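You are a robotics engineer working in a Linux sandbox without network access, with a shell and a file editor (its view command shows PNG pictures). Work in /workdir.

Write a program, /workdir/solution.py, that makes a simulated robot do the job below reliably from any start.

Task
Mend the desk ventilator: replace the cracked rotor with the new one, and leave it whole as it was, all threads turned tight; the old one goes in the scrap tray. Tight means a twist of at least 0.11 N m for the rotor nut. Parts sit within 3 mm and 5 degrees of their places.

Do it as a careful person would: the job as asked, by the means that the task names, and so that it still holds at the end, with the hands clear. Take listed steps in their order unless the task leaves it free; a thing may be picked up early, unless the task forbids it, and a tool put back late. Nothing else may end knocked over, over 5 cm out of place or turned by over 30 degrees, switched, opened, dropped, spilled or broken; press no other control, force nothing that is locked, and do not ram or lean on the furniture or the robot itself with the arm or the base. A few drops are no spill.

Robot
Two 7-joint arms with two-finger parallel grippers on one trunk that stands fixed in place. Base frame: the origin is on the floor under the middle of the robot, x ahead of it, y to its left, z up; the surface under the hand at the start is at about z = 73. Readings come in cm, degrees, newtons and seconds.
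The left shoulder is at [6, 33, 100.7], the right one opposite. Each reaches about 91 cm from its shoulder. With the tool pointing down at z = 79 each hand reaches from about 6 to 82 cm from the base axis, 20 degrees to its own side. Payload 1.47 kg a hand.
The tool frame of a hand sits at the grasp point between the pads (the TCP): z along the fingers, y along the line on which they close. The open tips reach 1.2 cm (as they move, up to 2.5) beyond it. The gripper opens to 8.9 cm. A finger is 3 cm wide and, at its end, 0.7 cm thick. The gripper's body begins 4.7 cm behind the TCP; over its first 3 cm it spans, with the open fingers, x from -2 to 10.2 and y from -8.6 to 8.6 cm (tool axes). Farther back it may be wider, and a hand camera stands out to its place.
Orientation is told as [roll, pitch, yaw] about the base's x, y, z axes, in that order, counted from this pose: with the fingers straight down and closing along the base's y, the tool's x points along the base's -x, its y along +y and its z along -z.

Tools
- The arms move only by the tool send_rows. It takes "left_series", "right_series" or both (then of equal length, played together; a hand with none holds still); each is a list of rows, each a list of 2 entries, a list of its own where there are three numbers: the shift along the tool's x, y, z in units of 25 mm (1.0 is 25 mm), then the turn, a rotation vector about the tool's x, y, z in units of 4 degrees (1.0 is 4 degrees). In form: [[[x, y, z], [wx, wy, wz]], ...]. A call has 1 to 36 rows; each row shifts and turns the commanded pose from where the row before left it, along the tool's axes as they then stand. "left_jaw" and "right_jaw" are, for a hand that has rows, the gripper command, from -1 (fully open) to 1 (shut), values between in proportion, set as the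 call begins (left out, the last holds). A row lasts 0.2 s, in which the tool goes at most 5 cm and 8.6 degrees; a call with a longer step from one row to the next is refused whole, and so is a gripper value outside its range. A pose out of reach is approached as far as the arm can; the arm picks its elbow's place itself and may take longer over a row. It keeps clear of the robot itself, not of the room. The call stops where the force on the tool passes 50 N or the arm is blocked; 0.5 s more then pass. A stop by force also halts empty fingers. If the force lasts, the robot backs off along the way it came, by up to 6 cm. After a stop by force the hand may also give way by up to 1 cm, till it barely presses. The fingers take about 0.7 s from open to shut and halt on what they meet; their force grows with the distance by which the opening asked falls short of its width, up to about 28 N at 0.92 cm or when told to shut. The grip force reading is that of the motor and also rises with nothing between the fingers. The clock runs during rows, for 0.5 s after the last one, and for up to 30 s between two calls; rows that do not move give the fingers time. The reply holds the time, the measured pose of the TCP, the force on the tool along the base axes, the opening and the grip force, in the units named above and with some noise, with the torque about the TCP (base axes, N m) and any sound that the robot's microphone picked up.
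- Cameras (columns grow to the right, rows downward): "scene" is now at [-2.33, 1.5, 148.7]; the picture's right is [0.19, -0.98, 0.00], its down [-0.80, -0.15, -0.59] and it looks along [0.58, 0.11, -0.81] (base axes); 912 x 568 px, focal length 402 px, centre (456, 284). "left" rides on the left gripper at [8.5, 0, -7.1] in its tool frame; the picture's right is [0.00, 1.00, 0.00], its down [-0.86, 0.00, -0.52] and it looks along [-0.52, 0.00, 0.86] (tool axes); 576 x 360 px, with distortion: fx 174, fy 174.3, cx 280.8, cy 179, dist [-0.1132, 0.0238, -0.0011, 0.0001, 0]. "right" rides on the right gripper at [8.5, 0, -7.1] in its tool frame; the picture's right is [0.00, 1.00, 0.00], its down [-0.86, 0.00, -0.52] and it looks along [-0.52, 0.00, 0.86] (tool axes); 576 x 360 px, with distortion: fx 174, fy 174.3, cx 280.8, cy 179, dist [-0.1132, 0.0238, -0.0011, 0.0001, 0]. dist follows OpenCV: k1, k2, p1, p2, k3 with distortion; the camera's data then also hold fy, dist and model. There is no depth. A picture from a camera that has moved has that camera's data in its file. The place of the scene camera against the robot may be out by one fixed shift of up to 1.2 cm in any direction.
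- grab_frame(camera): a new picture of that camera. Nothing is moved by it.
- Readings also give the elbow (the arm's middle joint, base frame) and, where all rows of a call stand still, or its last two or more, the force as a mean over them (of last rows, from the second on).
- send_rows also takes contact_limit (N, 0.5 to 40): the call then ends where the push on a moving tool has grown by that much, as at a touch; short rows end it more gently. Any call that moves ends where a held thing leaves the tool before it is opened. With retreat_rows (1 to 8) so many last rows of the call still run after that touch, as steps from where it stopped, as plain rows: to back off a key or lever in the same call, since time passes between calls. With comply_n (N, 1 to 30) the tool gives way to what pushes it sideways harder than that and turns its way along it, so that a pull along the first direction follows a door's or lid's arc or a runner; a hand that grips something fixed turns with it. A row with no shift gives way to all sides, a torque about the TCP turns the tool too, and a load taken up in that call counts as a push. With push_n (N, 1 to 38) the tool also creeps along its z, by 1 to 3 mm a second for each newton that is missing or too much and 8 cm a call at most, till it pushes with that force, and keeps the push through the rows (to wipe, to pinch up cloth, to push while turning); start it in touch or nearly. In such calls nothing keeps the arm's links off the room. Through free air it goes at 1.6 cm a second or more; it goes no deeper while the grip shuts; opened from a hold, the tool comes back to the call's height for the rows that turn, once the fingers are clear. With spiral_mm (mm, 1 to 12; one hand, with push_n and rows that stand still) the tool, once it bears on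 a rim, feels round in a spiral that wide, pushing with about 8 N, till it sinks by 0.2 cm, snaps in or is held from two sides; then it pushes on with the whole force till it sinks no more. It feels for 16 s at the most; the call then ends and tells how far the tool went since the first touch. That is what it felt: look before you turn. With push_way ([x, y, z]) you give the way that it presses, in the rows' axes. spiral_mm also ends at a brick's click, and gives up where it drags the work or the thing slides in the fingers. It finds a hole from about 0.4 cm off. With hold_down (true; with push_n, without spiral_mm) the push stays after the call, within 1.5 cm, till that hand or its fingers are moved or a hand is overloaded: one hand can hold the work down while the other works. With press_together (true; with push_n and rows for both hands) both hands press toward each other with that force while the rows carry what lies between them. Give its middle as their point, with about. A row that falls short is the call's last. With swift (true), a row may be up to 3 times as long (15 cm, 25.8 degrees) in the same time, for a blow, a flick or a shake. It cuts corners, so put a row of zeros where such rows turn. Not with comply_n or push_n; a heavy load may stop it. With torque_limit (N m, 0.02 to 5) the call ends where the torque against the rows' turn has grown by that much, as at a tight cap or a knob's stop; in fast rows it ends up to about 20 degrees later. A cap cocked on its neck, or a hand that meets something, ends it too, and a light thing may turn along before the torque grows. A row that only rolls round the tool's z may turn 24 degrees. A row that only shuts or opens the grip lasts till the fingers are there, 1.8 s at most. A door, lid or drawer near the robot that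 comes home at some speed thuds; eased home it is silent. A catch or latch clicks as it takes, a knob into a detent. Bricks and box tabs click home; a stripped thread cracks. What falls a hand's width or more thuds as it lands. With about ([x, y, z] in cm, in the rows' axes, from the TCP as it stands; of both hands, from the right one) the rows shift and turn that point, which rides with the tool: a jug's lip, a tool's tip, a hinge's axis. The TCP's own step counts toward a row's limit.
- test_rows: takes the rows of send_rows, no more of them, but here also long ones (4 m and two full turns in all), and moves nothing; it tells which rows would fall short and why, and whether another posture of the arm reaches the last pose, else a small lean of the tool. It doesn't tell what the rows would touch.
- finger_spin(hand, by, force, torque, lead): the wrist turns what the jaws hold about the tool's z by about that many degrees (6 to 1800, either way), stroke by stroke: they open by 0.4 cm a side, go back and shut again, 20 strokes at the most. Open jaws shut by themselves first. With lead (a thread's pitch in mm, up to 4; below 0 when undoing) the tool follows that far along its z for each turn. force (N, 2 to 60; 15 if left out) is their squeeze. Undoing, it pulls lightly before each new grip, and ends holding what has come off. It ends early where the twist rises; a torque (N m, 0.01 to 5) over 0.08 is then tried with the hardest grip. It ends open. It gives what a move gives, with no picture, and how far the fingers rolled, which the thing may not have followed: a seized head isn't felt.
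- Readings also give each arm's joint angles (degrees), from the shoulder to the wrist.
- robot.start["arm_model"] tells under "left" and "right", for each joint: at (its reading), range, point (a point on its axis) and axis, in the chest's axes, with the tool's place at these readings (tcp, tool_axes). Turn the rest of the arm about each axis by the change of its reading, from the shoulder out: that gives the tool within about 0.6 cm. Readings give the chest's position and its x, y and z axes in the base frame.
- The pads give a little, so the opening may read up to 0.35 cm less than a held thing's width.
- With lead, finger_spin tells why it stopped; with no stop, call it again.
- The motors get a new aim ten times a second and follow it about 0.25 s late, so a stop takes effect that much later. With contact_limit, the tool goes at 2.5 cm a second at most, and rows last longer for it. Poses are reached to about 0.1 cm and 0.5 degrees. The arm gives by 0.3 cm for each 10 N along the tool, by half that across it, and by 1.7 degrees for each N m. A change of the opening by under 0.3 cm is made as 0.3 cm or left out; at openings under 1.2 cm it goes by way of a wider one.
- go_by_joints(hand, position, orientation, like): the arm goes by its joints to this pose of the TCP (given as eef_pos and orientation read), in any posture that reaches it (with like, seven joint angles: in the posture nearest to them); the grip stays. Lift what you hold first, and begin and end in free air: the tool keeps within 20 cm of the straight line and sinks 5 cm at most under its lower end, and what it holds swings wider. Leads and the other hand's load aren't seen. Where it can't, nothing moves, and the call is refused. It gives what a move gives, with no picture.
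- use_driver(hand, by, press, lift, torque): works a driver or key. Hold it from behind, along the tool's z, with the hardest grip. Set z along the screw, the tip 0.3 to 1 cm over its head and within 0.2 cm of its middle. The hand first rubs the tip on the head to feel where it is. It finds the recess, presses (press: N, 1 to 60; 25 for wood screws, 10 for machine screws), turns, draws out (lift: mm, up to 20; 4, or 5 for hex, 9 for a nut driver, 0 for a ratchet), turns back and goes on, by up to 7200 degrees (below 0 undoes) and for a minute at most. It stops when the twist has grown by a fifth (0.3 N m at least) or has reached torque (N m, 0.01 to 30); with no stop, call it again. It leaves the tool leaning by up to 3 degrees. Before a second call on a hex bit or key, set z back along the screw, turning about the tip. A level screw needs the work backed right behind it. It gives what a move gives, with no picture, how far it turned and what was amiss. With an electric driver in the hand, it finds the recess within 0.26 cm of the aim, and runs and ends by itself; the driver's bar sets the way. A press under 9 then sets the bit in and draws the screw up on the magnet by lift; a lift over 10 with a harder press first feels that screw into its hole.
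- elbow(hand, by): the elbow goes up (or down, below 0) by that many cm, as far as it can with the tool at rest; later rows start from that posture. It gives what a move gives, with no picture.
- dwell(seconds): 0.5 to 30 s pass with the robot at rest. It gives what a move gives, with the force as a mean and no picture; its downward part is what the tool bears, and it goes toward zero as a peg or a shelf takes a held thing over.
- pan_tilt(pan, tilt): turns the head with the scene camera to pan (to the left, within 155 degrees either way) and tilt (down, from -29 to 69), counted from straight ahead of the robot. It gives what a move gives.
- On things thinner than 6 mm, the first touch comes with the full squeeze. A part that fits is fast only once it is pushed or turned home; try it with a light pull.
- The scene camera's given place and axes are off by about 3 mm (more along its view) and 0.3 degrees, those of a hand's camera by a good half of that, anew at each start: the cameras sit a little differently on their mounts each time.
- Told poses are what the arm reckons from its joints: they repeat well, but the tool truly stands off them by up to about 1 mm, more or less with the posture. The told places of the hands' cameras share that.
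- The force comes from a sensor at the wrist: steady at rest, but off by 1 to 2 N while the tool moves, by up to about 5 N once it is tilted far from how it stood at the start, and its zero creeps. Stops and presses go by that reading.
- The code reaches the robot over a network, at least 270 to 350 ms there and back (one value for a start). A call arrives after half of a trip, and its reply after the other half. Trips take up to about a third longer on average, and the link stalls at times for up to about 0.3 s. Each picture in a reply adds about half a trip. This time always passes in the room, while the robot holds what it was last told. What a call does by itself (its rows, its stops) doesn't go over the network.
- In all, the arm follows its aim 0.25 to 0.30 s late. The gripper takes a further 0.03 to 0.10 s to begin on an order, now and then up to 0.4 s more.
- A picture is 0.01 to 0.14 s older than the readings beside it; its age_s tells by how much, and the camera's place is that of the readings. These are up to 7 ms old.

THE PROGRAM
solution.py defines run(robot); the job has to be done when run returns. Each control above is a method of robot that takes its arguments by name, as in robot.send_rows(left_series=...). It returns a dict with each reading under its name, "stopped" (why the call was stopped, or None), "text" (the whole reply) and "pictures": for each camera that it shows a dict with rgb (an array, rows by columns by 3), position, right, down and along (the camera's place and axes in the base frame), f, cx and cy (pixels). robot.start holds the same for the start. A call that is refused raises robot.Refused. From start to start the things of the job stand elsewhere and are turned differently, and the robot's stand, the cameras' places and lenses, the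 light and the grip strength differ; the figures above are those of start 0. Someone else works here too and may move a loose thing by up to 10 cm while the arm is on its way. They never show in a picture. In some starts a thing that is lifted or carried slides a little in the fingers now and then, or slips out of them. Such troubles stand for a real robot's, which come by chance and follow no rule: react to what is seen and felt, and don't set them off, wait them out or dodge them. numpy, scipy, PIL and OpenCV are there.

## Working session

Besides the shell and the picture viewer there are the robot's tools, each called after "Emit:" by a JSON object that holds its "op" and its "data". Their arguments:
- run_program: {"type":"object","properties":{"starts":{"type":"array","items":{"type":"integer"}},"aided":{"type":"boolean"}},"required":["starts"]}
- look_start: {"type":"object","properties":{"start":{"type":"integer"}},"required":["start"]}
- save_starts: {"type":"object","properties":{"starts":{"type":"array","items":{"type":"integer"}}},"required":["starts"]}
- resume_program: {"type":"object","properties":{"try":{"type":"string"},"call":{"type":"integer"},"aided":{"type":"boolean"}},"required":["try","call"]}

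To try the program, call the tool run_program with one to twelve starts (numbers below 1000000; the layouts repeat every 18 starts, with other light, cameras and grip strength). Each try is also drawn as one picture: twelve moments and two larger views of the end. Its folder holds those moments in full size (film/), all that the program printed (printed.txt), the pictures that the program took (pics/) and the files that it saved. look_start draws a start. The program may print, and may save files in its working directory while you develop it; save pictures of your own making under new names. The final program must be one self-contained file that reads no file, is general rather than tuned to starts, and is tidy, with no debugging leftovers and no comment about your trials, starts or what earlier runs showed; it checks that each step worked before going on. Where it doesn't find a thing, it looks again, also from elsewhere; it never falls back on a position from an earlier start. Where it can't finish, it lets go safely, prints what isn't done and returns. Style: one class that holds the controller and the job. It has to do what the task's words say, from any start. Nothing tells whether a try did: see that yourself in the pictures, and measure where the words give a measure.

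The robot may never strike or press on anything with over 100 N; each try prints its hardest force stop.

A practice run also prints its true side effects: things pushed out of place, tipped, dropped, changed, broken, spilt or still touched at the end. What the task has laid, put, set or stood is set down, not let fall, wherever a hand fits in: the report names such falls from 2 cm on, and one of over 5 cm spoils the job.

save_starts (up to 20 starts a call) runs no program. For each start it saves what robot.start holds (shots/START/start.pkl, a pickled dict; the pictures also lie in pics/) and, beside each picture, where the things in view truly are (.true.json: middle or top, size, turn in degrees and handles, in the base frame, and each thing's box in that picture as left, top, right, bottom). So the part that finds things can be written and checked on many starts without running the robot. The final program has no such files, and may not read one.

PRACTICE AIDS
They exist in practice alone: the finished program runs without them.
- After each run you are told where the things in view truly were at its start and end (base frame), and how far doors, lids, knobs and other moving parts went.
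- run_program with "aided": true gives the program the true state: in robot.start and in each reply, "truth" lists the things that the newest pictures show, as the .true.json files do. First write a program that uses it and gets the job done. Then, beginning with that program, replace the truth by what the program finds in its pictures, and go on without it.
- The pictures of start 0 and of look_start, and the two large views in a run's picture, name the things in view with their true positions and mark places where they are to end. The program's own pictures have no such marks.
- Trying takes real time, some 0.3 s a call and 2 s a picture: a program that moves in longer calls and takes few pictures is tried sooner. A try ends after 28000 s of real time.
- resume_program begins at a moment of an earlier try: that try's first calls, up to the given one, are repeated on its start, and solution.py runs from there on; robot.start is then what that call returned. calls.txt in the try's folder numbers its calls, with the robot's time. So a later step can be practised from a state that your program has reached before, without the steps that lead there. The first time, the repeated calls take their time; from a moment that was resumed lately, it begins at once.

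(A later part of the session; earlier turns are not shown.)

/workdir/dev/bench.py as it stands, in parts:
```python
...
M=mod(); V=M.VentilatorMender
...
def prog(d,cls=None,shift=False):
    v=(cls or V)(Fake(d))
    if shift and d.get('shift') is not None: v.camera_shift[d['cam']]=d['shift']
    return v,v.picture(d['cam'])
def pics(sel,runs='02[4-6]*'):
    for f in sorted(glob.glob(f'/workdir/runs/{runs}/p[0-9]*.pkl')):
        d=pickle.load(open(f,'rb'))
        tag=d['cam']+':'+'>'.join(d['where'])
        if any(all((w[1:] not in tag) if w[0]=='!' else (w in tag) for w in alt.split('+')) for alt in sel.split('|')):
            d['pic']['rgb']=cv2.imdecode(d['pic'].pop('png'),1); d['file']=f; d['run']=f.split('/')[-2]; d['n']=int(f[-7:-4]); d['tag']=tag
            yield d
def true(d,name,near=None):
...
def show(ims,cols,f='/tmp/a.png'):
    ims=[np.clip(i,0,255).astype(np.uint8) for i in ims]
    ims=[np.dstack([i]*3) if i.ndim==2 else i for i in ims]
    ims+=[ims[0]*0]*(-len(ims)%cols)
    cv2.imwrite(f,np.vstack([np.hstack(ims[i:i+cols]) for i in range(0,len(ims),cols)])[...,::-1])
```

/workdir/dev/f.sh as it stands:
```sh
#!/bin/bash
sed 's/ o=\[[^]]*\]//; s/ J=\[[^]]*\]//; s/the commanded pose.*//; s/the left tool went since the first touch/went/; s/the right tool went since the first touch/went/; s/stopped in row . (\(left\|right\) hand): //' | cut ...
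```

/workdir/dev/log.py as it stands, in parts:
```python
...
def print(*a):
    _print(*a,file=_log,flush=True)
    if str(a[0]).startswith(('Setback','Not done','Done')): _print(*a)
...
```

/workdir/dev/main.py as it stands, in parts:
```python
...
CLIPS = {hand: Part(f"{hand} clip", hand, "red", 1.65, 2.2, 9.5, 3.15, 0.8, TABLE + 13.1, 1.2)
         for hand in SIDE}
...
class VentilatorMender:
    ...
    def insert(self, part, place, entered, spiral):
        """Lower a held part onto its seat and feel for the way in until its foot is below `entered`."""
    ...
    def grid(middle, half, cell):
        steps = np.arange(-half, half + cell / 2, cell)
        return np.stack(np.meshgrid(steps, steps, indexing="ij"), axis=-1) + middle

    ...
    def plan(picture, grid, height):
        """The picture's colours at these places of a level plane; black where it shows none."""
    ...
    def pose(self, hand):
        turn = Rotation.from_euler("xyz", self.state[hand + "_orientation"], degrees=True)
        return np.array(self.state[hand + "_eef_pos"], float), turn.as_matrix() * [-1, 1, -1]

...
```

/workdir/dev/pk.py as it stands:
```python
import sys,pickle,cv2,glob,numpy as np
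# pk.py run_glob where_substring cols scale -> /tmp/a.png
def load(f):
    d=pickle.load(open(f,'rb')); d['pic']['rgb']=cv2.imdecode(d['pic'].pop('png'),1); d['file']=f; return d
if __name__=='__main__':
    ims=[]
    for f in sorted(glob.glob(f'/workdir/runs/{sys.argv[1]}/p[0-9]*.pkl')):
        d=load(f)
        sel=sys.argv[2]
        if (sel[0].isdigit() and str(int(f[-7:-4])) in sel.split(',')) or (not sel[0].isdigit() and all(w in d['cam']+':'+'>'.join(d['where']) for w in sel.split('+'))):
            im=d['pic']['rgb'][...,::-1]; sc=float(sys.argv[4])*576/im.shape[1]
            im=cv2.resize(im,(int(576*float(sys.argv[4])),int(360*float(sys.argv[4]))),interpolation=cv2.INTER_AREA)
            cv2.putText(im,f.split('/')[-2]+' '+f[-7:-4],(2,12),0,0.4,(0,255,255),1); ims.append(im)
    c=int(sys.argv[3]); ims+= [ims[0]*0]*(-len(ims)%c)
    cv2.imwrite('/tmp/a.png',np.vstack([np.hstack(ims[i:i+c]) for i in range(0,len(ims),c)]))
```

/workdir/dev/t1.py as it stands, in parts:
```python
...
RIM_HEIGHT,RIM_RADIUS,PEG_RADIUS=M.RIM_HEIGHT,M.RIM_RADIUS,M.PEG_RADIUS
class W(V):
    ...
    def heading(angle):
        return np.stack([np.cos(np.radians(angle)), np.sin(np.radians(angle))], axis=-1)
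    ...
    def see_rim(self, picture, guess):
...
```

View /tmp/a.png

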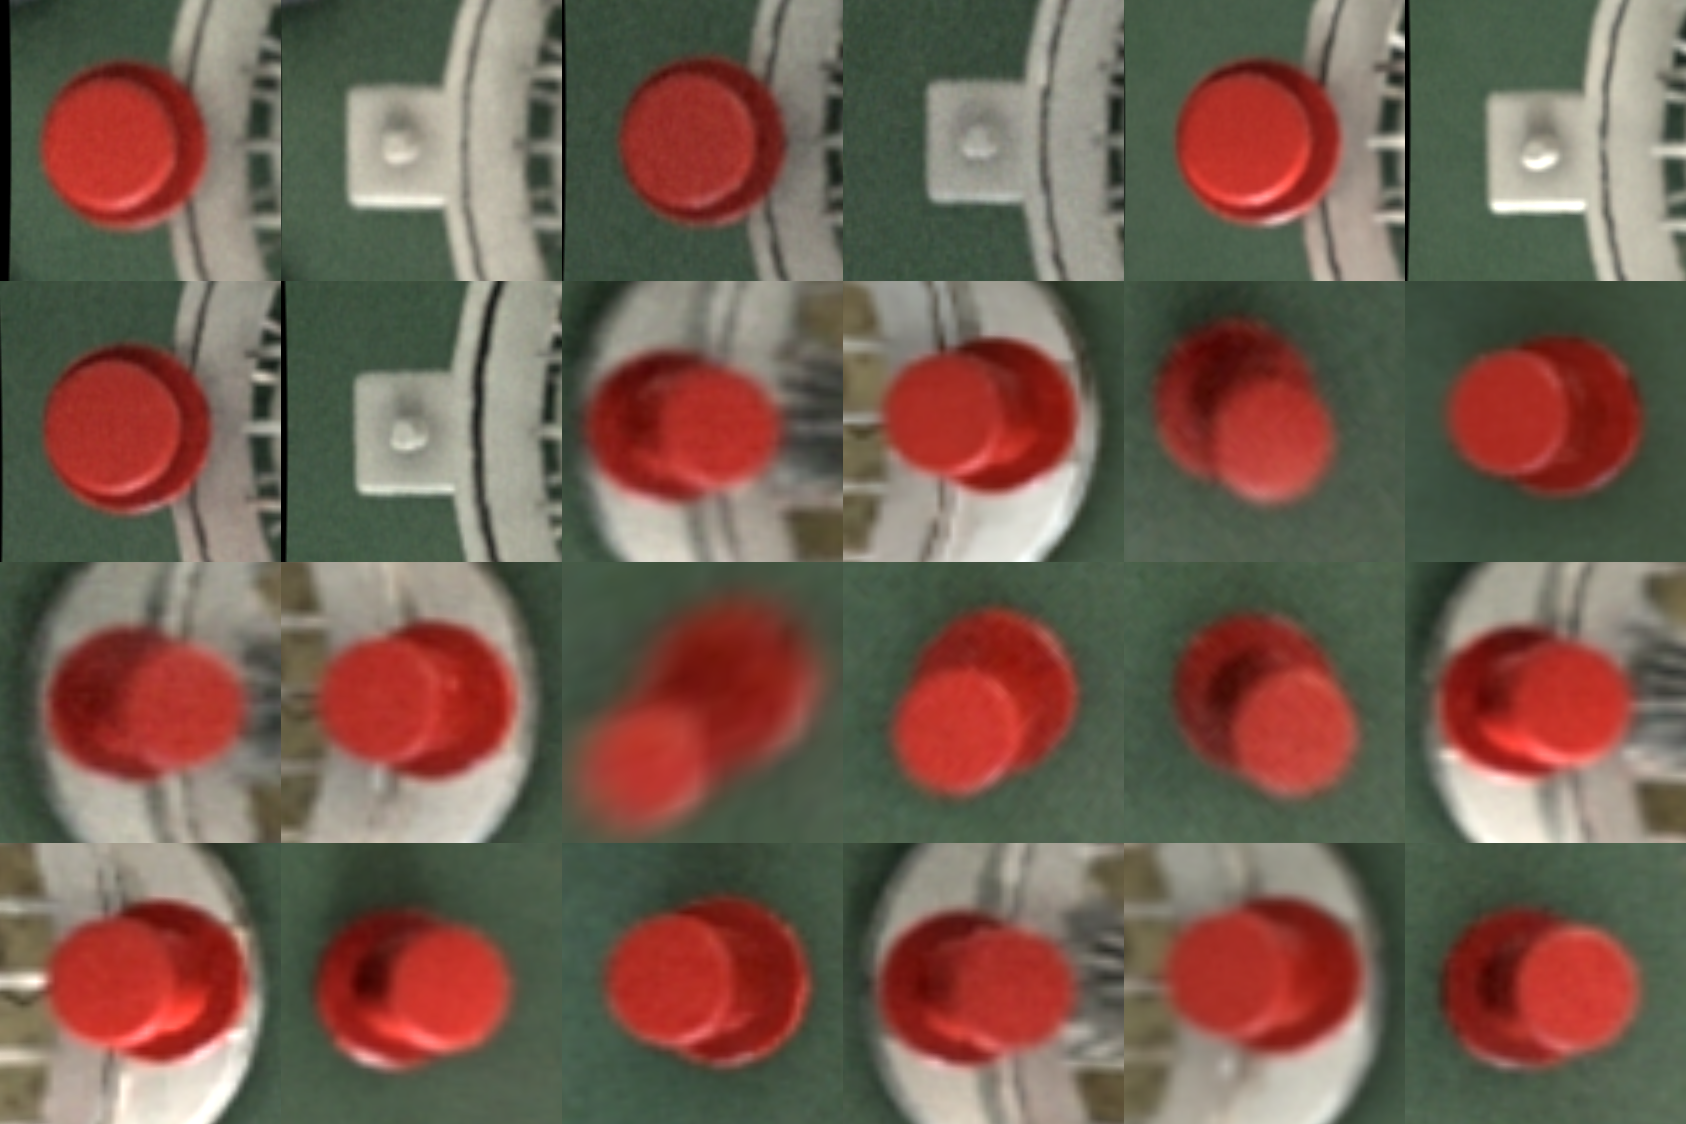

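```bash
cd /workdir && cat > dev/t2.py <<'E'
import sys; sys.path.insert(0,'/workdir/dev')
from t1 import *
NAMES={'left clip':'guard clip','right clip':'guard clip','guard':'front guard','nut':'rotor nut','old rotor':'cracked rotor','new rotor':'new rotor'}
class X(W):
    @staticmethod
    def mask(rgb, colour):
        red, green, blue = np.moveaxis(np.log(cv2.blur(rgb, (3, 3)) + 8), -1, 0)
        return {
            "table": (green - (red + blue) / 2 > 0.1) & (abs(red - blue) < 0.35) & (green > red),
            "red": (red-green>0.5),
            "teal": (green-red>0.5)&(blue-red>0.35)&(blue-green<0.15),
            "blue": (blue-red>0.5)&(blue-green>0.3),
            "brown": (red-blue>0.25)&(abs(red-green)<0.25),
        }[colour]
    def see_lug(self, picture):
        angles = np.arange(30, 150, 0.2)
        radii = np.arange(10.5, 11.6, 0.1)
        rgb = np.log(8 + self.plan(picture, self.centre + radii[:, None, None] * self.heading(angles), RIM_HEIGHT))
        level = np.median(rgb[..., 0] - 0.7 * rgb[..., 1], axis=0)
        lug = level > np.median(level) + 0.15
        labels,n=ndimage.label(lug)
        k=np.bincount(labels)[1:].argmax()+1
        self.w=(labels==k).sum()*0.2; self.ql=np.median(level[labels==k])-np.median(level)
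        return angles[labels==k].mean()
    def blob(self,p,guess,colour,h,half=4,cell=0.05):
        g=self.grid(guess,half,cell); m=self.mask(self.plan(p,g,h),colour)
        lab,n=ndimage.label(m)
        if n==0: return None,0
        k=np.bincount(lab.ravel())[1:].argmax()+1
        m=(lab==k)
        if colour in('red','teal'):
            hull=cv2.convexHull(cv2.findNonZero(m.astype(np.uint8))); m=cv2.fillConvexPoly(np.zeros(m.shape,np.uint8),hull,1)>0
        return g[m].mean(0),m.sum()*cell*cell
if __name__=='__main__':
    np.set_printoptions(precision=2,suppress=True,linewidth=200)
    shift={}; lug=[]
    for d in pics('left:+survey|left:+calibrate'):
        v,p=prog(d,X); c,t=true(d,'desk ventilator')
        if c is None: continue
        e=v.see_rim(p,c[:2]); v.centre=e
        shift.setdefault(d['run'],[]).append(-(e-c[:2])@v.pose('left')[1][:2,:2])
        if d['n']!=3: lug.append((v.see_lug(p)-t['yaw']-180,v.w,v.ql,d['n']))
    lug=np.array(lug)
    for nm,s in(('clip',lug[:,1]>15.5),('bare',lug[:,1]<15.5),('first',lug[:,3]<8)): print(nm,s.sum(),lug[s].mean(0),lug[s].std(0),lug[s].min(0),lug[s].max(0))
    shift={k:np.median(a,0) for k,a in shift.items()}; pickle.dump(shift,open('/tmp/shift.pkl','wb'))
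    res={}
    for d in pics('sight'):
        w=d['where'][0]; hand=d['cam']
        part={'take_clip_off':M.CLIPS[hand],'fit_clip':M.CLIPS[hand],'take_guard_off':M.GUARD,'fit_guard':M.GUARD,'unscrew_nut':M.NUT,'screw_nut_on':M.NUT,'fit_new_rotor':M.NEW_ROTOR}.get(w)
        if part is None or hand=='right': continue
        d['shift']=np.append(shift[d['run']],0)
        v,p=prog(d,X,True); c,t=true(d,NAMES[part.name],v.pose(hand)[0])
        if c is None or t['tilt']>3: continue
        e,a=v.blob(p,c[:2],part.colour,t['foot_top_z'][0]+part.mark,half=10 if 'rotor' in part.name else 4)
        res.setdefault((part.name,w),[]).append((*((e-c[:2])@v.pose(hand)[1][:2,:2]),a,v.pose(hand)[0][2]-t['foot_top_z'][0]-part.mark))
    for k,a in res.items():
        a=np.array(a); print(k,len(a),'mean',a.mean(0),'sd',a.std(0),'min',a.min(0),'max',a.max(0))
E
python3 dev/t2.py
```

```text
clip 68 [-0.04 18.74  1.16 13.69] [ 0.27  0.41  0.04 15.7 ] [-1.2  18.4   1.07  2.  ] [ 0.6  21.8   1.23 52.  ]
bare 148 [-0.05 13.06  0.38 22.55] [0.34 0.16 0.02 7.96] [-0.9  12.6   0.34 10.  ] [ 0.7  13.4   0.44 38.  ]
first 48 [-0.   18.76  1.16  4.29] [0.21 0.47 0.04 2.02] [-1.2  18.4   1.07  2.  ] [ 0.3  21.8   1.23  7.  ]
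('left clip', 'take_clip_off') 16 mean [0.02 0.01 9.34 8.29] sd [0.03 0.03 0.27 0.06] min [-0.02 -0.04  8.94  8.18] max [0.08 0.07 9.81 8.41]
('guard', 'take_guard_off') 17 mean [ 0.03 -0.01 14.48  8.3 ] sd [0.05 0.04 0.51 0.06] min [-0.06 -0.06 13.74  8.18] max [ 0.14  0.07 15.49  8.41]
('nut', 'unscrew_nut') 16 mean [-0.17 -0.01  8.42  8.31] sd [0.05 0.04 0.29 0.05] min [-0.26 -0.09  8.05  8.19] max [-0.08  0.05  8.97  8.39]
('new rotor', 'fit_new_rotor') 15 mean [ 0.88 -0.2  93.    8.3 ] sd [0.12 0.08 2.3  0.06] min [ 0.72 -0.39 88.6   8.18] max [ 1.19 -0.04 96.29  8.43]
('nut', 'screw_nut_on') 15 mean [-0.13  0.03  9.09  8.29] sd [0.06 0.08 0.53 0.04] min [-0.23 -0.09  8.14  8.2 ] max [-0.01  0.17 10.23  8.39]
('guard', 'fit_guard') 15 mean [ 0.06  0.05 14.05  8.31] sd [0.08 0.07 0.39 0.06] min [-0.09 -0.14 13.4   8.2 ] max [ 0.27  0.14 14.91  8.39]
('left clip', 'fit_clip') 14 mean [0.04 0.02 9.45 8.3 ] sd [0.05 0.04 0.22 0.05] min [-0.04 -0.02  9.09  8.18] max [ 0.11  0.09 10.03  8.39]
```

```bash
cd /workdir && python3 - <<'E'
import sys; sys.path.insert(0,'/workdir/dev')
from t2 import *
shift=pickle.load(open('/tmp/shift.pkl','rb'))
ims=[]
for sel,part,h in(('fit_guard+sight',M.GUARD,4),('screw_nut_on+sight',M.NUT,3),('fit_new_rotor+sight',M.NEW_ROTOR,3)):
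  n=0
  for d in pics(sel):
    d['shift']=np.append(shift[d['run']],0)
    v,p=prog(d,X,True); c,t=true(d,NAMES[part.name])
    g=v.grid(c[:2],h,h/100); im=v.plan(p,g,73+part.mark); m=v.mask(im,part.colour)
    im=np.clip(im*1.3,0,255).astype(np.uint8)
    cs,_=cv2.findContours(m.astype(np.uint8),cv2.RETR_LIST,cv2.CHAIN_APPROX_NONE); cv2.drawContours(im,cs,-1,(255,255,0),1); im[100,95:106]=255; im[95:106,100]=255
    ims.append(im[::-1,::-1]); n+=1
  ims+=[ims[0]*0]*(16-n)
show(ims,8)
E
```

```text
(no output)
```

View /tmp/a.png

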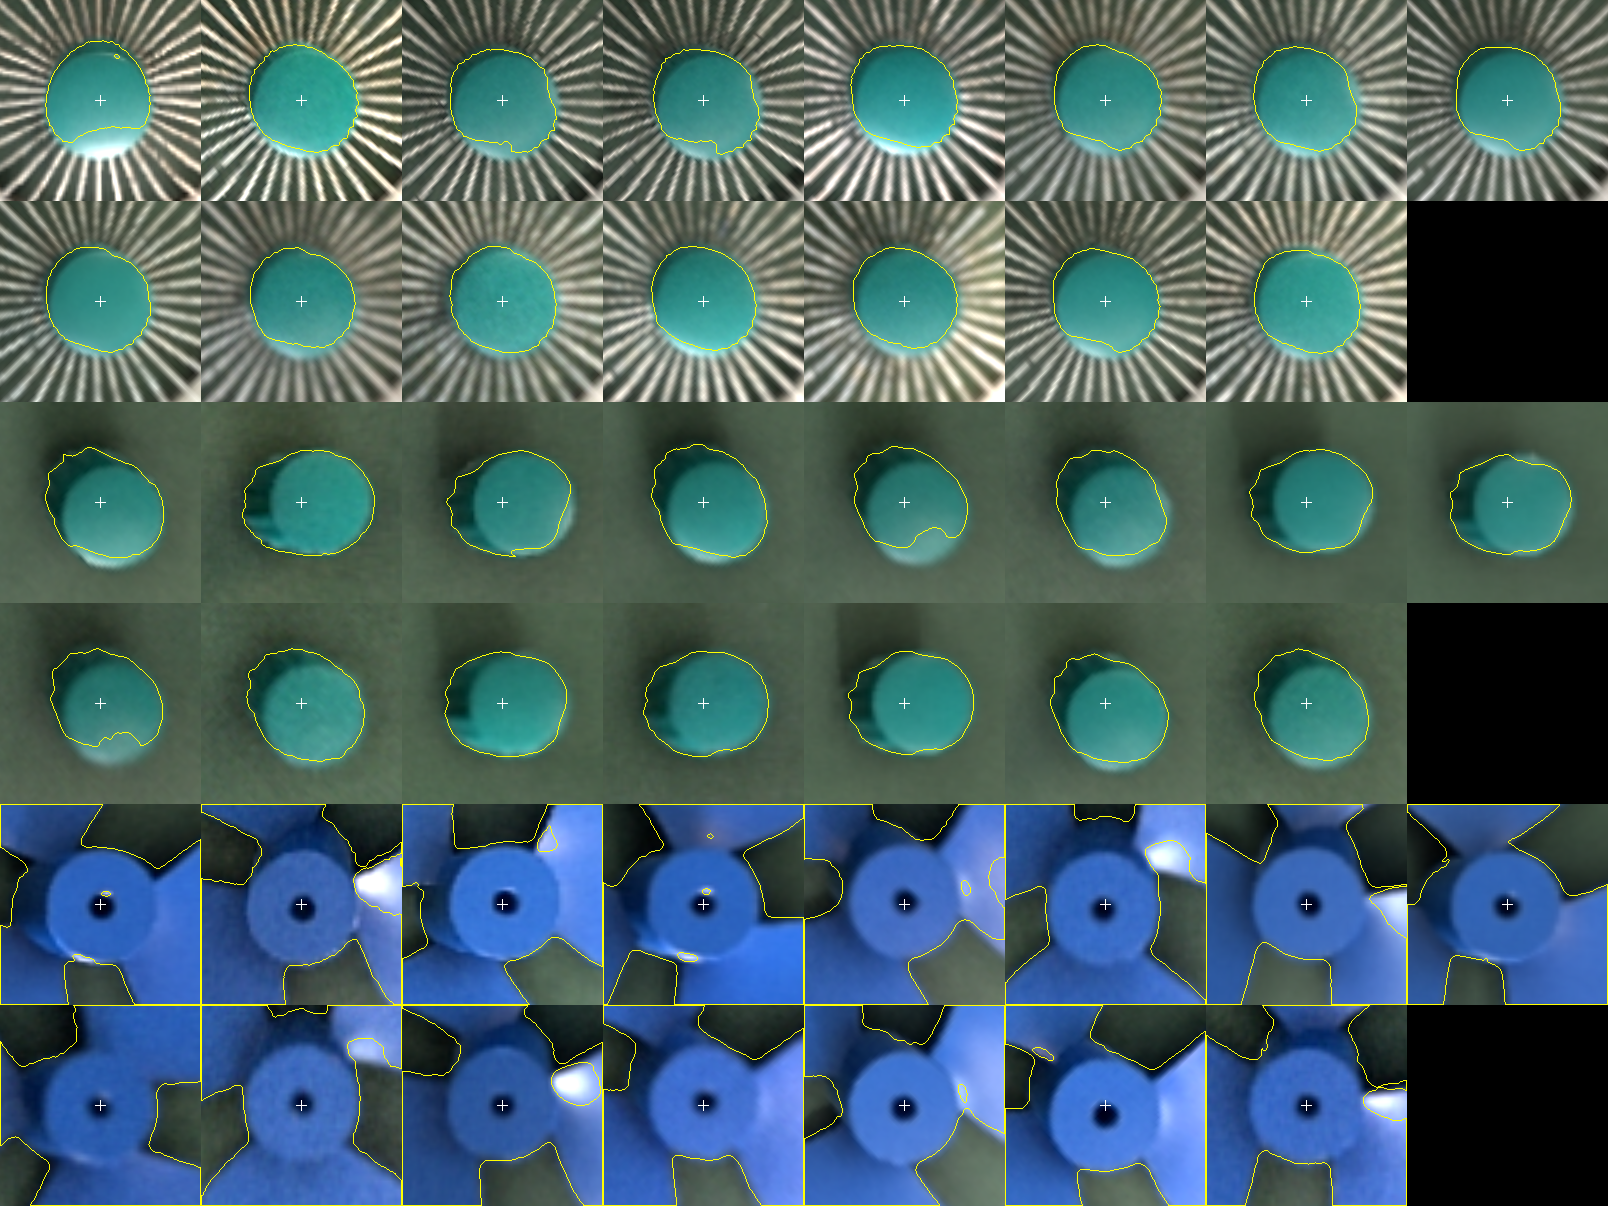

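```bash
cd /workdir && cat > dev/t3.py <<'E'
import sys; sys.path.insert(0,'/workdir/dev')
from t2 import *
shift=pickle.load(open('/tmp/shift.pkl','rb'))
class Y(X):
    @staticmethod
    def mask(rgb, colour):
        smooth=cv2.blur(rgb, (3, 3))
        red, green, blue = np.moveaxis(np.log(smooth + 8), -1, 0)
        if colour=='teal':
            return ((green-red>0.55)&(blue-red>0.35) | (smooth[...,1:].min(-1)-smooth[...,0]>TH))&(blue-green<0.1)
        return X.mask(rgb,colour)
    def bore(self,p,guess,h):
        g=self.grid(guess,2.0,0.04); im=np.log(8+self.plan(p,g,h).max(-1))
        inner=ndimage.gaussian_filter(im,0.2/0.04)
        ring=np.min([ndimage.shift(inner,0.9/0.04*self.heading(a),order=1,mode='nearest') for a in range(0,360,45)],axis=0)
        s=ring-inner; k=np.unravel_index(s.argmax(),s.shape)
        return g[k],s.max()
np.set_printoptions(precision=2,suppress=True,linewidth=200)
D=list(pics('left:+sight'))
for TH in (18,24,30):
    res={}
    for d in D:
        w=d['where'][0]; hand=d['cam']
        part={'take_guard_off':M.GUARD,'fit_guard':M.GUARD,'unscrew_nut':M.NUT,'screw_nut_on':M.NUT,'fit_new_rotor':M.NEW_ROTOR}.get(w)
        if part is None: continue
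        d['shift']=np.append(shift[d['run']],0)
        v,p=prog(d,Y,True); c,t=true(d,NAMES[part.name],v.pose(hand)[0])
        if c is None or t['tilt']>3: continue
        e,a=v.blob(p,c[:2],part.colour,t['foot_top_z'][0]+part.mark,half=10 if 'rotor' in part.name else 4)
        if 'rotor' in part.name: e,a=v.bore(p,e,t['foot_top_z'][0]+part.mark)
        res.setdefault((part.name,w),[]).append((*((e-c[:2])@v.pose(hand)[1][:2,:2]),a))
    for k,a in res.items():
        a=np.array(a); print(TH,k,len(a),'mean',a.mean(0),'sd',a.std(0),'min',a.min(0),'max',a.max(0))
import t1
for H in(73.2,73.4,73.6):
  t1.RIM_HEIGHT=H; t1.RIM_RADIUS=9.6; a=[]
  for d in D:
    if d['where'][0]!='fit_guard': continue
    v,p=prog(d,Y,True); c,t=true(d,'front guard')
    e=v.see_rim(p,c[:2]); a.append((*((e-c[:2])@v.pose('left')[1][:2,:2]),v.R,v.q,v.inl))
  a=np.array(a); print(H,len(a),'mean',a.mean(0),'sd',a.std(0),'min',a.min(0),'max',a.max(0))
E
python3 dev/t3.py
```

```text
18 ('guard', 'take_guard_off') 17 mean [ 0.02 -0.04 15.87] sd [0.05 0.03 0.49] min [-0.05 -0.11 15.26] max [ 0.11  0.02 16.95]
18 ('nut', 'unscrew_nut') 16 mean [-0.19 -0.03  9.14] sd [0.04 0.04 0.28] min [-0.26 -0.1   8.73] max [-0.1   0.02  9.62]
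18 ('new rotor', 'fit_new_rotor') 15 mean [-0.03 -0.01  0.91] sd [0.08 0.08 0.14] min [-0.18 -0.22  0.68] max [0.07 0.1  1.25]
18 ('nut', 'screw_nut_on') 15 mean [-0.24 -0.02  9.82] sd [0.06 0.06 0.26] min [-0.32 -0.11  9.26] max [-0.15  0.08 10.36]
18 ('guard', 'fit_guard') 15 mean [-0.07 -0.02 16.13] sd [0.07 0.04 0.33] min [-0.24 -0.09 15.34] max [ 0.04  0.05 16.65]
24 ('guard', 'take_guard_off') 17 mean [ 0.01 -0.05 15.25] sd [0.04 0.03 0.49] min [-0.07 -0.12 14.61] max [ 0.09  0.02 16.19]
24 ('nut', 'unscrew_nut') 16 mean [-0.19 -0.04  8.77] sd [0.04 0.04 0.3 ] min [-0.26 -0.11  8.29] max [-0.1   0.01  9.35]
24 ('new rotor', 'fit_new_rotor') 15 mean [-0.03 -0.01  0.91] sd [0.08 0.08 0.14] min [-0.18 -0.22  0.68] max [0.07 0.1  1.25]
24 ('nut', 'screw_nut_on') 15 mean [-0.21 -0.01  9.48] sd [0.05 0.06 0.28] min [-0.3  -0.11  8.91] max [-0.13  0.08 10.12]
24 ('guard', 'fit_guard') 15 mean [-0.07 -0.02 15.52] sd [0.06 0.04 0.3 ] min [-0.23 -0.09 14.79] max [ 0.03  0.05 15.95]
30 ('guard', 'take_guard_off') 17 mean [ 0.01 -0.05 14.79] sd [0.04 0.04 0.5 ] min [-0.08 -0.11 14.17] max [ 0.1   0.01 15.78]
30 ('nut', 'unscrew_nut') 16 mean [-0.19 -0.04  8.51] sd [0.05 0.04 0.31] min [-0.26 -0.1   8.  ] max [-0.09  0.02  9.14]
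30 ('new rotor', 'fit_new_rotor') 15 mean [-0.03 -0.01  0.91] sd [0.08 0.08 0.14] min [-0.18 -0.22  0.68] max [0.07 0.1  1.25]
30 ('nut', 'screw_nut_on') 15 mean [-0.18 -0.01  9.22] sd [0.05 0.06 0.32] min [-0.27 -0.11  8.55] max [-0.1   0.1   9.98]
30 ('guard', 'fit_guard') 15 mean [-0.06 -0.01 15.09] sd [0.06 0.04 0.31] min [-0.2  -0.09 14.38] max [ 0.05  0.06 15.63]
73.2 15 mean [-0.18 -0.01  9.78  0.57  1.  ] sd [0.05 0.04 0.07 0.03 0.  ] min [-0.3  -0.08  9.68  0.52  1.  ] max [-0.08  0.04  9.87  0.6   1.  ]
73.4 15 mean [-0.1  -0.01  9.68  0.6   1.  ] sd [0.05 0.04 0.06 0.   0.  ] min [-0.21 -0.08  9.58  0.59  1.  ] max [0.   0.04 9.76 0.6  1.  ]
73.6 15 mean [-0.01 -0.01  9.58  0.6   1.  ] sd [0.05 0.04 0.06 0.01 0.  ] min [-0.13 -0.08  9.48  0.58  1.  ] max [0.09 0.04 9.66 0.6  1.  ]
```

```bash
cd /workdir && cat dev/kin.py; grep -n "def " dev/base.py; sed -n '/def ik/,/^    def [a-hj-z]/p' dev/base.py | head -60; python3 - <<'E'
import pickle
s=pickle.load(open('/workdir/shots/0/start.pkl','rb'))
print(s['arm_model']['left'])
E
```

```text
import pickle, numpy as np, cv2
from scipy.spatial.transform import Rotation as Rot
def load(s): return pickle.load(open(f'/workdir/shots/{s}/start.pkl','rb'))
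def ray(p,u,v):
    if 'dist' in p:
        K=np.array([[p['f'],0,p['cx']],[0,p['fy'],p['cy']],[0,0,1]])
        x,y=cv2.undistortPoints(np.array([[[u,v]]],float),K,np.array(p['dist']))[0,0]
    else: x,y=(u-p['cx'])/p['f'],(v-p['cy'])/p['f']
    return x*p['right']+y*p['down']+p['along']
def onz(p,u,v,z):
    d=ray(p,u,v); return p['position']+d*(z-p['position'][2])/d[2]
def fk(m,q):
    R=np.eye(3); t=np.array([0,0,100.7]); pts=[]; axs=[]
    for a,p,d in zip(m['axis'],m['point'],np.radians(np.array(q)-m['at'])):
        a=np.array(a); p=np.array(p)
        pts.append(R@p+t); axs.append(R@a)
        Q=Rot.from_rotvec(a*d).as_matrix()
        t=t+R@(p-Q@p); R=R@Q
    return np.array(pts), np.array(axs), R@m['tcp']+t, R@np.array(m['tool_axes']).T
if __name__=='__main__':
    np.set_printoptions(precision=1,suppress=True)
    d=load(0); p=d['pictures']['scene']
    for uv in [(243,385),(300,272),(330,215),(470,155),(600,465)]: print(uv,onz(p,*uv,73))
    m=d['arm_model']['left']
    for q in [m['at'],[14,-42,2,145,1,77,69],[8,-42,7,145,4,77,102],[-29.7,71.5,100.4,87.4,-72.3,100.4,-174.8],[-22.1,103.0,131.0,102.1,-96.3,133.0,-128.5]]:
        P,A,t,R=fk(m,q); print(q,'\n p3',P[2],'elbow',P[3],A[3],'wrist',P[4],A[5],'tcp',t)
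    for s in range(18):
        d=load(s); print(s,d['left_eef_pos'],d['left_joint angles'],d['left_elbow'],d['right_eef_pos'],d['right_joint angles'],d['head pan, tilt'],d['pictures']['scene']['f'])
4:def ori(yaw=0, pitch=0, roll=0):
7:    def __init__(s, robot):
9:    def pose(s, h):
12:    def rows(s, h, p, R=None, step=3.0, turn=7.0):
23:    def send(s, h, rows, jaw=None, **kw):
29:    def show(s, h):
34:    def go(s, h, p, R=None, jaw=None, step=3.0, **kw):
40:    def jaw(s, h, j, n=4):
42:    def snap(s, cam, name=None):
50:    def truth(s, src=None):
53:def dz(cm, n=1): return [[[0,0,-cm/2.5/n],[0,0,0]]]*n
54:def J(gap): return 1-gap/4.44
55:def tr(r, *names):
58:def look(b, name, *names, cam='scene'):
63:def lean(yaw, tilt, az):
66:def roll(b,h,deg):
68:def T(r,name):
70:def hold(b,h,c,N=30):
79:def wz(b,h,cm,n=1):
82:def fk(m,q):
90:def ik(m,h,p,R):
96:    def f(q):
101:def jgo(b,h,p,R):
106:def setdown(b,h,p,R,gap=4.5):
110:def spin(b,**k):
112:def fine(b,h,p,R):
def ik(m,h,p,R):
    s=1 if h=='left' else -1
    az=-s*np.degrees(np.arctan2(p[1]-33*s,p[0]-6))
    yaw=np.degrees(np.arctan2(-R[1,0],-R[0,0]))
    j7=(az+s*yaw)%360-180
    lo,hi=np.array(m['range']).T; lo=lo+3; hi=hi-3; lo[3]=30
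    def f(q):
{'at': [29.47, -26.8, -0.19, 121.72, -0.08, 85.03, -150.62], 'range': [[-175.0, 175.0], [-116.0, 118.0], [-175.0, 175.0], [-3.0, 181.0], [-175.0, 175.0], [-95.0, 178.0], [-175.0, 175.0]], 'point': [[6.0, 33.0, 0.0], [6.0, 33.0, 0.0], [-5.5, 39.5, 26.15], [-1.42, 37.21, 28.52], [28.92, 20.19, 33.3], [28.92, 20.19, 33.3], [35.56, 16.46, 23.61]], 'axis': [[0.0, 0.0, -1.0], [0.492, 0.8706, 0.0], [0.3926, -0.2219, -0.8925], [0.4895, 0.872, -0.0015], [-0.8687, 0.4878, 0.0857], [0.4896, 0.872, 0.0], [-0.0008, 0.0004, 1.0]], 'slides': [False, False, False, False, False, False, False], 'tcp': [35.57, 16.46, 8.63], 'tool_axes': [[-1.0, -0.0013, -0.0008], [-0.0013, 1.0, -0.0004], [0.0008, -0.0004, -1.0]]}
```

```bash
cd /workdir && grep -n -B3 -A22 "Setback" runs/026_start3/log.txt | head -90 | bash dev/f.sh 230; python3 dev/pk.py 025_start15 "13,14,15,16,38,39,40,41,42" 3 1.0
```

```text
92-      CLIP [59.1, -12.8, 93.0] 1
93-#87 207.4 take_clip_off>put_aside>park>travel r  p=[40.92,-29.0,95.01] F=[0.2,0.5,0.2] Tz=0.0 gap=2.16 inhand [-0.1,0.02,2.01] tilt 1 
94-#88 209.7 take_clip_off>put_aside>park>set_down r  p=[41.01,-29.02,84.18] F=[0.4,0.0,0.5] Tz=-0.01 gap=0.0 inhand [4.95,8.38,9.82] tilt 107 ['the held thing left the tool; 
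95:Setback in 'take the right clip off': the right clip is not in the fingers
96-#89 210.6 let_go>release>jaw l  p=[44.13,22.01,104.05] F=[0.0,-0.2,0.2] Tz=0.0 gap=3.21 ['the held thing left the tool; 
97-#90 212.1 let_go>release>shift l  p=[44.06,22.03,107.06] F=[-0.1,0.0,0.2] Tz=0.0 gap=3.21 
98-#91 214.4 let_go>rest l  p=[44.03,22.02,104.09] F=[0.1,-0.1,0.0] Tz=0.0 gap=3.21 
99-#92 216.9 let_go>release>jaw r  p=[40.94,-29.03,84.19] F=[0.4,0.0,0.4] Tz=0.0 gap=1.59 
100-#93 218.5 let_go>release>shift r  p=[40.98,-29.03,87.24] F=[0.7,0.3,0.1] Tz=-0.01 gap=1.59 
101-#94 220.2 let_go>rest>rise>shift r  p=[40.9,-29.06,94.98] F=[0.7,0.2,0.2] Tz=0.0 gap=1.59 
102-#95 222.5 let_go>rest r  p=[44.07,-41.95,103.99] F=[0.3,-0.2,0.8] Tz=0.0 gap=1.59 
103-#96 226.7 take_clip_off>survey>measure>travel l  p=[59.1,-1.95,96.94] F=[-0.2,0.0,0.0] Tz=0.01 gap=3.21 
104-#97 228.9 take_clip_off>survey>measure>jaw l  p=[59.1,-1.95,96.8] F=[-0.3,0.0,0.2] Tz=0.0 gap=6.0 
105-#98 230.8 take_clip_off>survey>measure>hover l  p=[59.01,-2.03,94.51] F=[-0.1,-0.4,-0.2] Tz=0.0 gap=6.0 
106-#99 PIC 13 left take_clip_off>survey>measure
107-      CLIP [30.6, -27.4, 74.3] 110
108-#100 234.7 take_clip_off>rest l  p=[43.9,22.03,103.85] F=[-0.1,0.0,0.1] Tz=0.0 gap=6.0 
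109-#101 236.3 take_clip_off>hold_ventilator>jaw l  p=[43.91,21.95,103.91] F=[-0.2,0.0,0.0] Tz=0.0 gap=0.0 
110-#102 239.8 take_clip_off>hold_ventilator l  p=[58.52,-1.06,98.76] F=[-0.2,0.1,-0.5] Tz=0.01 gap=0.0 
111-#103 241.2 take_clip_off>hold_ventilator l  p=[58.38,-1.05,94.17] F=[-0.2,-0.2,-0.3] Tz=0.03 gap=0.0 
112-#104 244.1 take_clip_off>hold_ventilator>touch l  p=[58.4,-1.09,92.88] F=[-0.2,0.0,0.8] Tz=0.02 gap=0.0 ['TOUCH']
113-#105 248.3 take_clip_off>hold_ventilator>press l {'push_n': 30} p=[58.27,-1.15,92.77] F=[-1.0,-0.6,29.1] Tz=0.02 gap=0.0 
114-#106 252.9 take_clip_off>sight>measure>travel r  p=[59.06,-12.88,97.01] F=[0.4,0.0,0.0] Tz=-0.01 gap=1.59 
115-#107 254.5 take_clip_off>sight>measure>jaw r  p=[59.03,-12.87,96.97] F=[0.4,0.2,0.3] Tz=-0.01 gap=5.97 
116-#108 255.8 take_clip_off>sight>measure>hover r  p=[59.05,-12.82,95.19] F=[0.3,0.3,0.1] Tz=0.0 gap=5.97 
117-#109 PIC 14 right take_clip_off>sight>measure
```

View /tmp/a.png

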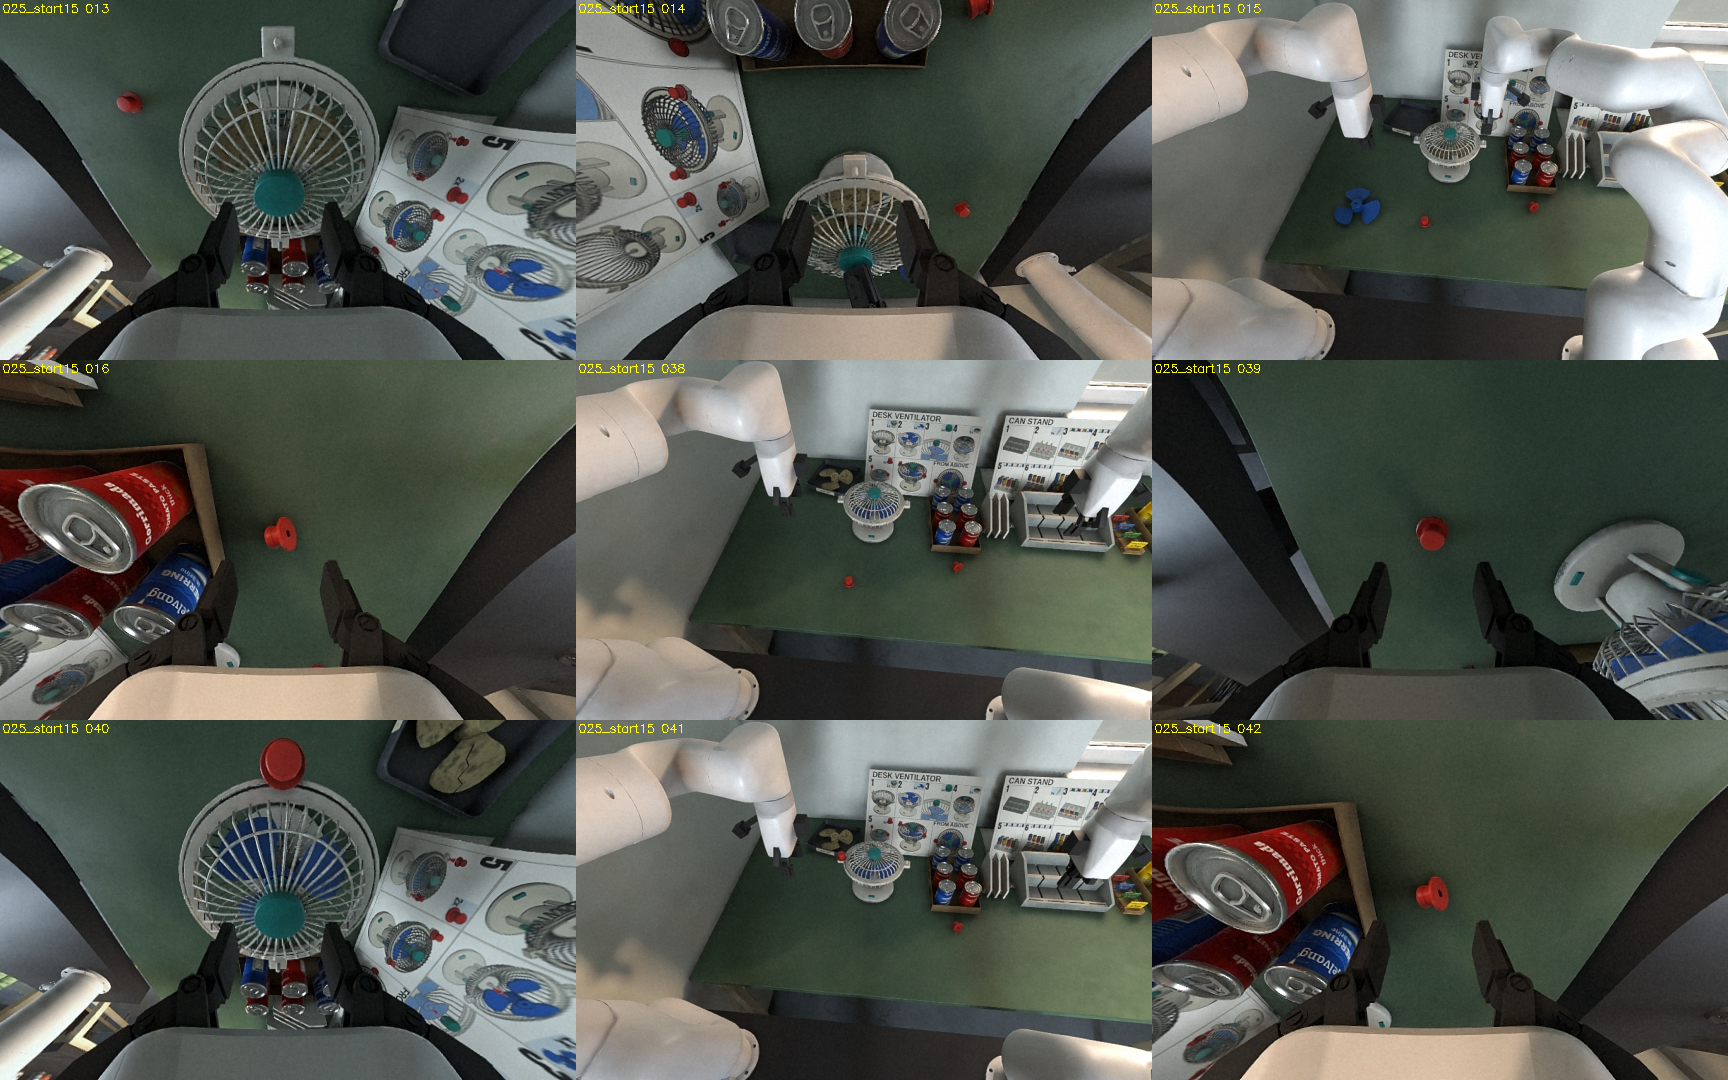

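```bash
cd /workdir && python3 - <<'E'
import re,glob,numpy as np
for f in sorted(glob.glob('runs/026*/log.txt')+glob.glob('runs/025*/printed.txt')):
    prev=None; last=''
    for l in open(f):
        m=re.search(r'inhand \[([^\]]*)\] tilt (\d+)',l)
        if m:
            v=np.array(eval(m.group(1)))
            if prev is not None and np.linalg.norm(v-prev)>0.22: print(f[5:16],'SLIDE',l[:70].split(' p=')[0],prev,v,m.group(2))
            prev=v
        elif l.startswith('#') and 'PIC' not in l: prev=None
        if 'PIC' in l: last=l.strip()
        if 'CHANGED desk' in l: print(f[5:16],l.strip()[8:],'|',last[:40])
        m=re.search(r'CHANGED ([a-z ]*) \[[^\]]*, (7[345]\.\d)\].*-> \[[^\]]*, (7[345]\.\d)\]',l)
        if m: print(f[5:16],'MOVED',l.strip())
E
```

```text
025_start15 SLIDE #83 206.3 take_clip_off>put_aside>park>set_down r  [ 0.04 -0.06  2.1 ] [ 2.99 -6.23  9.87] 110
025_start15 SLIDE #207 639.8 fit_new_rotor>insert>travel l  [0.07 0.07 2.72] [0.02 0.06 3.34] 1
026_start2/ desk ventilator [58.9, -1.9, 80.1] -91.0 -> [58.6, -1.9, 80.1] -93.0 0 | #218 PIC 29 left tighten_nut>survey>meas
026_start2/ desk ventilator [58.6, -1.9, 80.1] -93.0 -> [58.5, -1.9, 80.1] -96.0 0 | #239 PIC 30 left fit_guard>survey>measur
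026_start3/ SLIDE #88 209.7 take_clip_off>put_aside>park>set_down r  [-0.1   0.02  2.01] [4.95 8.38 9.82] 107
026_start3/ desk ventilator [59.0, -1.9, 80.1] -90.0 -> [59.8, -0.8, 80.1] -96.0 0 | #248 PIC 33 left tighten_nut>survey>meas
026_start8/ desk ventilator [58.8, -2.0, 80.1] -89.0 -> [58.7, -2.2, 80.1] -92.0 0 | #130 PIC 18 scene unscrew_nut>put_aside>
026_start8/ SLIDE #202 613.0 screw_nut_on>insert>travel l  [ 0.16 -0.03  1.98] [-0.06  0.04  1.93] 0
026_start8/ desk ventilator [58.6, -2.3, 80.1] -92.0 -> [59.0, -2.9, 80.1] -99.0 0 | #271 PIC 30 left tighten_nut>survey>meas
026_start8/ desk ventilator [59.0, -2.9, 80.1] -99.0 -> [59.1, -3.7, 80.1] -103.0 0 | #329 PIC 32 left tighten_nut>survey>meas
```

```bash
cd /workdir && for s in 8 2 3 1; do echo == $s; grep -E "screw_nut_on>(insert|spin|release)" runs/026_start$s/log.txt | grep -v unscrew | sed 's/screw_nut_on>//' | bash dev/f.sh 330; grep "tighten_nut l" runs/026_start$s/log.txt | head -44 | grep -o "Tz=[-0-9.]*" | cut -c4- | tr '\n' ' '; echo; done
```

```text
== 8
#202 613.0 insert>travel l  p=[58.7,-2.23,95.03] F=[0.2,-0.2,0.1] Tz=0.03 gap=2.99 inhand [-0.06,0.04,1.93] tilt 0 
#203 614.3 insert>settle l  p=[58.69,-2.23,90.12] F=[0.3,-0.1,0.1] Tz=0.02 gap=2.99 inhand [-0.04,0.06,1.92] tilt 0 
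#204 616.9 insert>touch l  p=[58.69,-2.19,88.9] F=[0.2,0.0,0.0] Tz=0.03 gap=2.99 inhand [-0.07,0.09,2.0] tilt 0 ['TOUCH']
#205 634.6 insert l {'push_n': 5,'spiral_mm': 3} p=[58.65,-2.18,88.59] F=[0.5,-1.4,5.9] Tz=0.0 gap=2.99 inhand [-0.04,0.12,1.99] tilt 0 ['went: [0.02,0.0,-0.01]']
#206 703.3 spin l {'by': 1800,'torque': 0.07} p=[58.75,-1.92,87.84] F=[0.3,0.4,-0.2] Tz=0.02 gap=4.46 ['fingers rolled: 1160.0','strokes: 7']
#207 762.2 spin l {'by': 1800,'torque': 0.07} p=[58.79,-1.93,87.45] F=[0.3,0.4,0.0] Tz=0.03 gap=4.46 ['fingers rolled: 568.0','strokes: 6','stopped: the twist at the wrist rose to the torque asked for']
#208 763.5 release>jaw l  p=[58.79,-1.93,87.45] F=[0.3,0.3,0.0] Tz=0.03 gap=6.08 
#209 765.0 release>shift l  p=[58.79,-1.9,90.49] F=[0.1,0.3,0.0] Tz=0.02 gap=6.08 
0.03 0.02 0.03 0.05 0.04 0.04 0.03 0.05 0.05 0.07 0.06 0.07 0.07 0.06 0.05 0.05 0.06 0.06 0.05 0.04 0.06 0.07 0.04 0.04 0.06 0.07 0.06 0.07 0.06 0.06 0.06 0.07 0.07 0.06 0.05 0.05 0.06 0.05 0.05 0.06 0.04 0.03 0.03 0.01 
== 2
#204 619.5 insert>travel l  p=[58.98,-1.99,95.15] F=[-0.5,0.6,-0.3] Tz=0.01 gap=3.0 inhand [0.0,0.01,1.95] tilt 1 
#205 621.0 insert>settle l  p=[58.77,-1.86,90.13] F=[-0.5,0.0,-0.2] Tz=0.01 gap=3.0 inhand [-0.0,0.04,1.93] tilt 0 
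#206 622.1 insert>settle l  p=[58.88,-1.86,90.07] F=[-0.3,0.6,-0.6] Tz=0.01 gap=3.0 inhand [0.06,-0.03,1.97] tilt 0 
#207 624.8 insert>touch l  p=[58.91,-1.97,88.58] F=[0.5,-0.6,-0.5] Tz=0.0 gap=3.0 inhand [-0.02,0.01,1.98] tilt 0 ['TOUCH']
#208 693.3 spin l {'by': 1800,'torque': 0.07} p=[58.67,-1.92,88.31] F=[-0.3,0.9,-0.8] Tz=0.01 gap=4.52 ['fingers rolled: 1160.0','strokes: 7']
#209 758.3 spin l {'by': 1800,'torque': 0.07} p=[58.61,-1.9,88.21] F=[0.2,0.7,-0.9] Tz=0.01 gap=4.52 ['fingers rolled: 890.0','strokes: 6']
#210 782.4 spin l {'by': 1800,'torque': 0.07} p=[58.61,-1.86,88.19] F=[-0.4,0.8,-1.1] Tz=0.01 gap=4.48 ['fingers rolled: 85.0','strokes: 3','stopped: the twist at the wrist rose to the torque asked for']
#211 783.7 release>jaw l  p=[58.61,-1.86,88.19] F=[-0.4,0.6,-1.3] Tz=0.0 gap=6.08 
#212 785.2 release>shift l  p=[58.57,-1.86,91.22] F=[-0.2,0.7,-1.7] Tz=0.0 gap=6.08 
0.0 0.11 0.13 0.14 0.1 0.26 
== 3
#234 700.2 insert>travel l  p=[59.07,-2.0,95.06] F=[-0.3,-0.1,-0.4] Tz=-0.01 gap=3.0 inhand [0.01,0.02,1.96] tilt 0 
#235 701.7 insert>settle l  p=[59.01,-1.85,90.05] F=[0.1,-0.3,-0.3] Tz=0.0 gap=3.0 inhand [0.02,-0.04,1.95] tilt 0 
#236 704.3 insert>touch l  p=[59.02,-1.93,88.76] F=[0.5,-0.1,0.5] Tz=-0.01 gap=3.0 inhand [0.0,-0.04,1.86] tilt 0 ['TOUCH']
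#237 722.2 insert l {'push_n': 5,'spiral_mm': 3} p=[58.88,-1.9,88.65] F=[6.1,-4.1,3.7] Tz=-0.01 gap=3.0 inhand [0.0,-0.02,1.95] tilt 1 ['went: [-0.18,0.08,0.07]']
#238 792.5 spin l {'by': 1800,'torque': 0.07} p=[59.91,-0.82,88.71] F=[0.1,0.0,-0.2] Tz=-0.02 gap=4.47 ['fingers rolled: 981.0','strokes: 8']
#239 857.7 spin l {'by': 1800,'torque': 0.07} p=[59.71,-0.75,88.48] F=[-0.3,0.0,-0.2] Tz=-0.02 gap=4.47 ['fingers rolled: 880.0','strokes: 6']
#240 893.9 spin l {'by': 1800,'torque': 0.07} p=[59.79,-0.79,88.41] F=[-0.3,0.2,0.3] Tz=-0.02 gap=4.47 ['fingers rolled: 298.0','strokes: 4','stopped: the twist at the wrist rose to the torque asked for']
#241 895.2 release>jaw l  p=[59.79,-0.79,88.41] F=[-0.4,0.2,0.2] Tz=-0.02 gap=6.09 
#242 896.7 release>shift l  p=[59.75,-0.83,91.47] F=[-0.3,-0.2,0.1] Tz=-0.02 gap=6.09 
-0.02 0.08 0.12 0.13 0.14 
== 1
#206 626.8 insert>travel l  p=[59.06,-2.03,95.01] F=[-0.2,0.4,-0.2] Tz=-0.01 gap=3.0 inhand [-0.01,0.07,1.91] tilt 0 
#207 628.1 insert>settle l  p=[58.88,-1.93,90.16] F=[-0.1,0.3,0.0] Tz=-0.01 gap=3.0 inhand [-0.04,0.06,1.96] tilt 0 
#208 629.2 insert>settle l  p=[58.88,-2.03,90.04] F=[-0.3,0.5,0.0] Tz=-0.02 gap=3.0 inhand [-0.04,0.07,1.94] tilt 0 
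#209 632.0 insert>touch l  p=[58.88,-1.92,88.57] F=[0.1,0.5,0.1] Tz=0.0 gap=3.0 inhand [0.02,-0.0,1.97] tilt 0 ['TOUCH']
#210 699.4 spin l {'by': 1800,'torque': 0.07} p=[58.87,-1.95,88.24] F=[-0.1,0.3,-0.1] Tz=-0.01 gap=4.49 ['fingers rolled: 1160.0','strokes: 7']
#211 766.6 spin l {'by': 1800,'torque': 0.07} p=[58.84,-1.91,88.03] F=[0.1,0.6,-0.1] Tz=-0.01 gap=4.49 ['fingers rolled: 900.0','strokes: 6']
#212 790.2 spin l {'by': 1800,'torque': 0.07} p=[58.82,-1.97,88.0] F=[0.0,0.5,0.1] Tz=-0.01 gap=4.49 ['fingers rolled: 83.0','strokes: 3','stopped: the twist at the wrist rose to the torque asked for']
#213 791.5 release>jaw l  p=[58.82,-1.97,88.0] F=[0.0,0.5,0.0] Tz=-0.01 gap=6.08 
#214 793.0 release>shift l  p=[58.78,-1.95,90.99] F=[-0.3,0.5,-0.2] Tz=-0.02 gap=6.08 
0.0 0.11 0.12 0.11 0.13 0.26 
```

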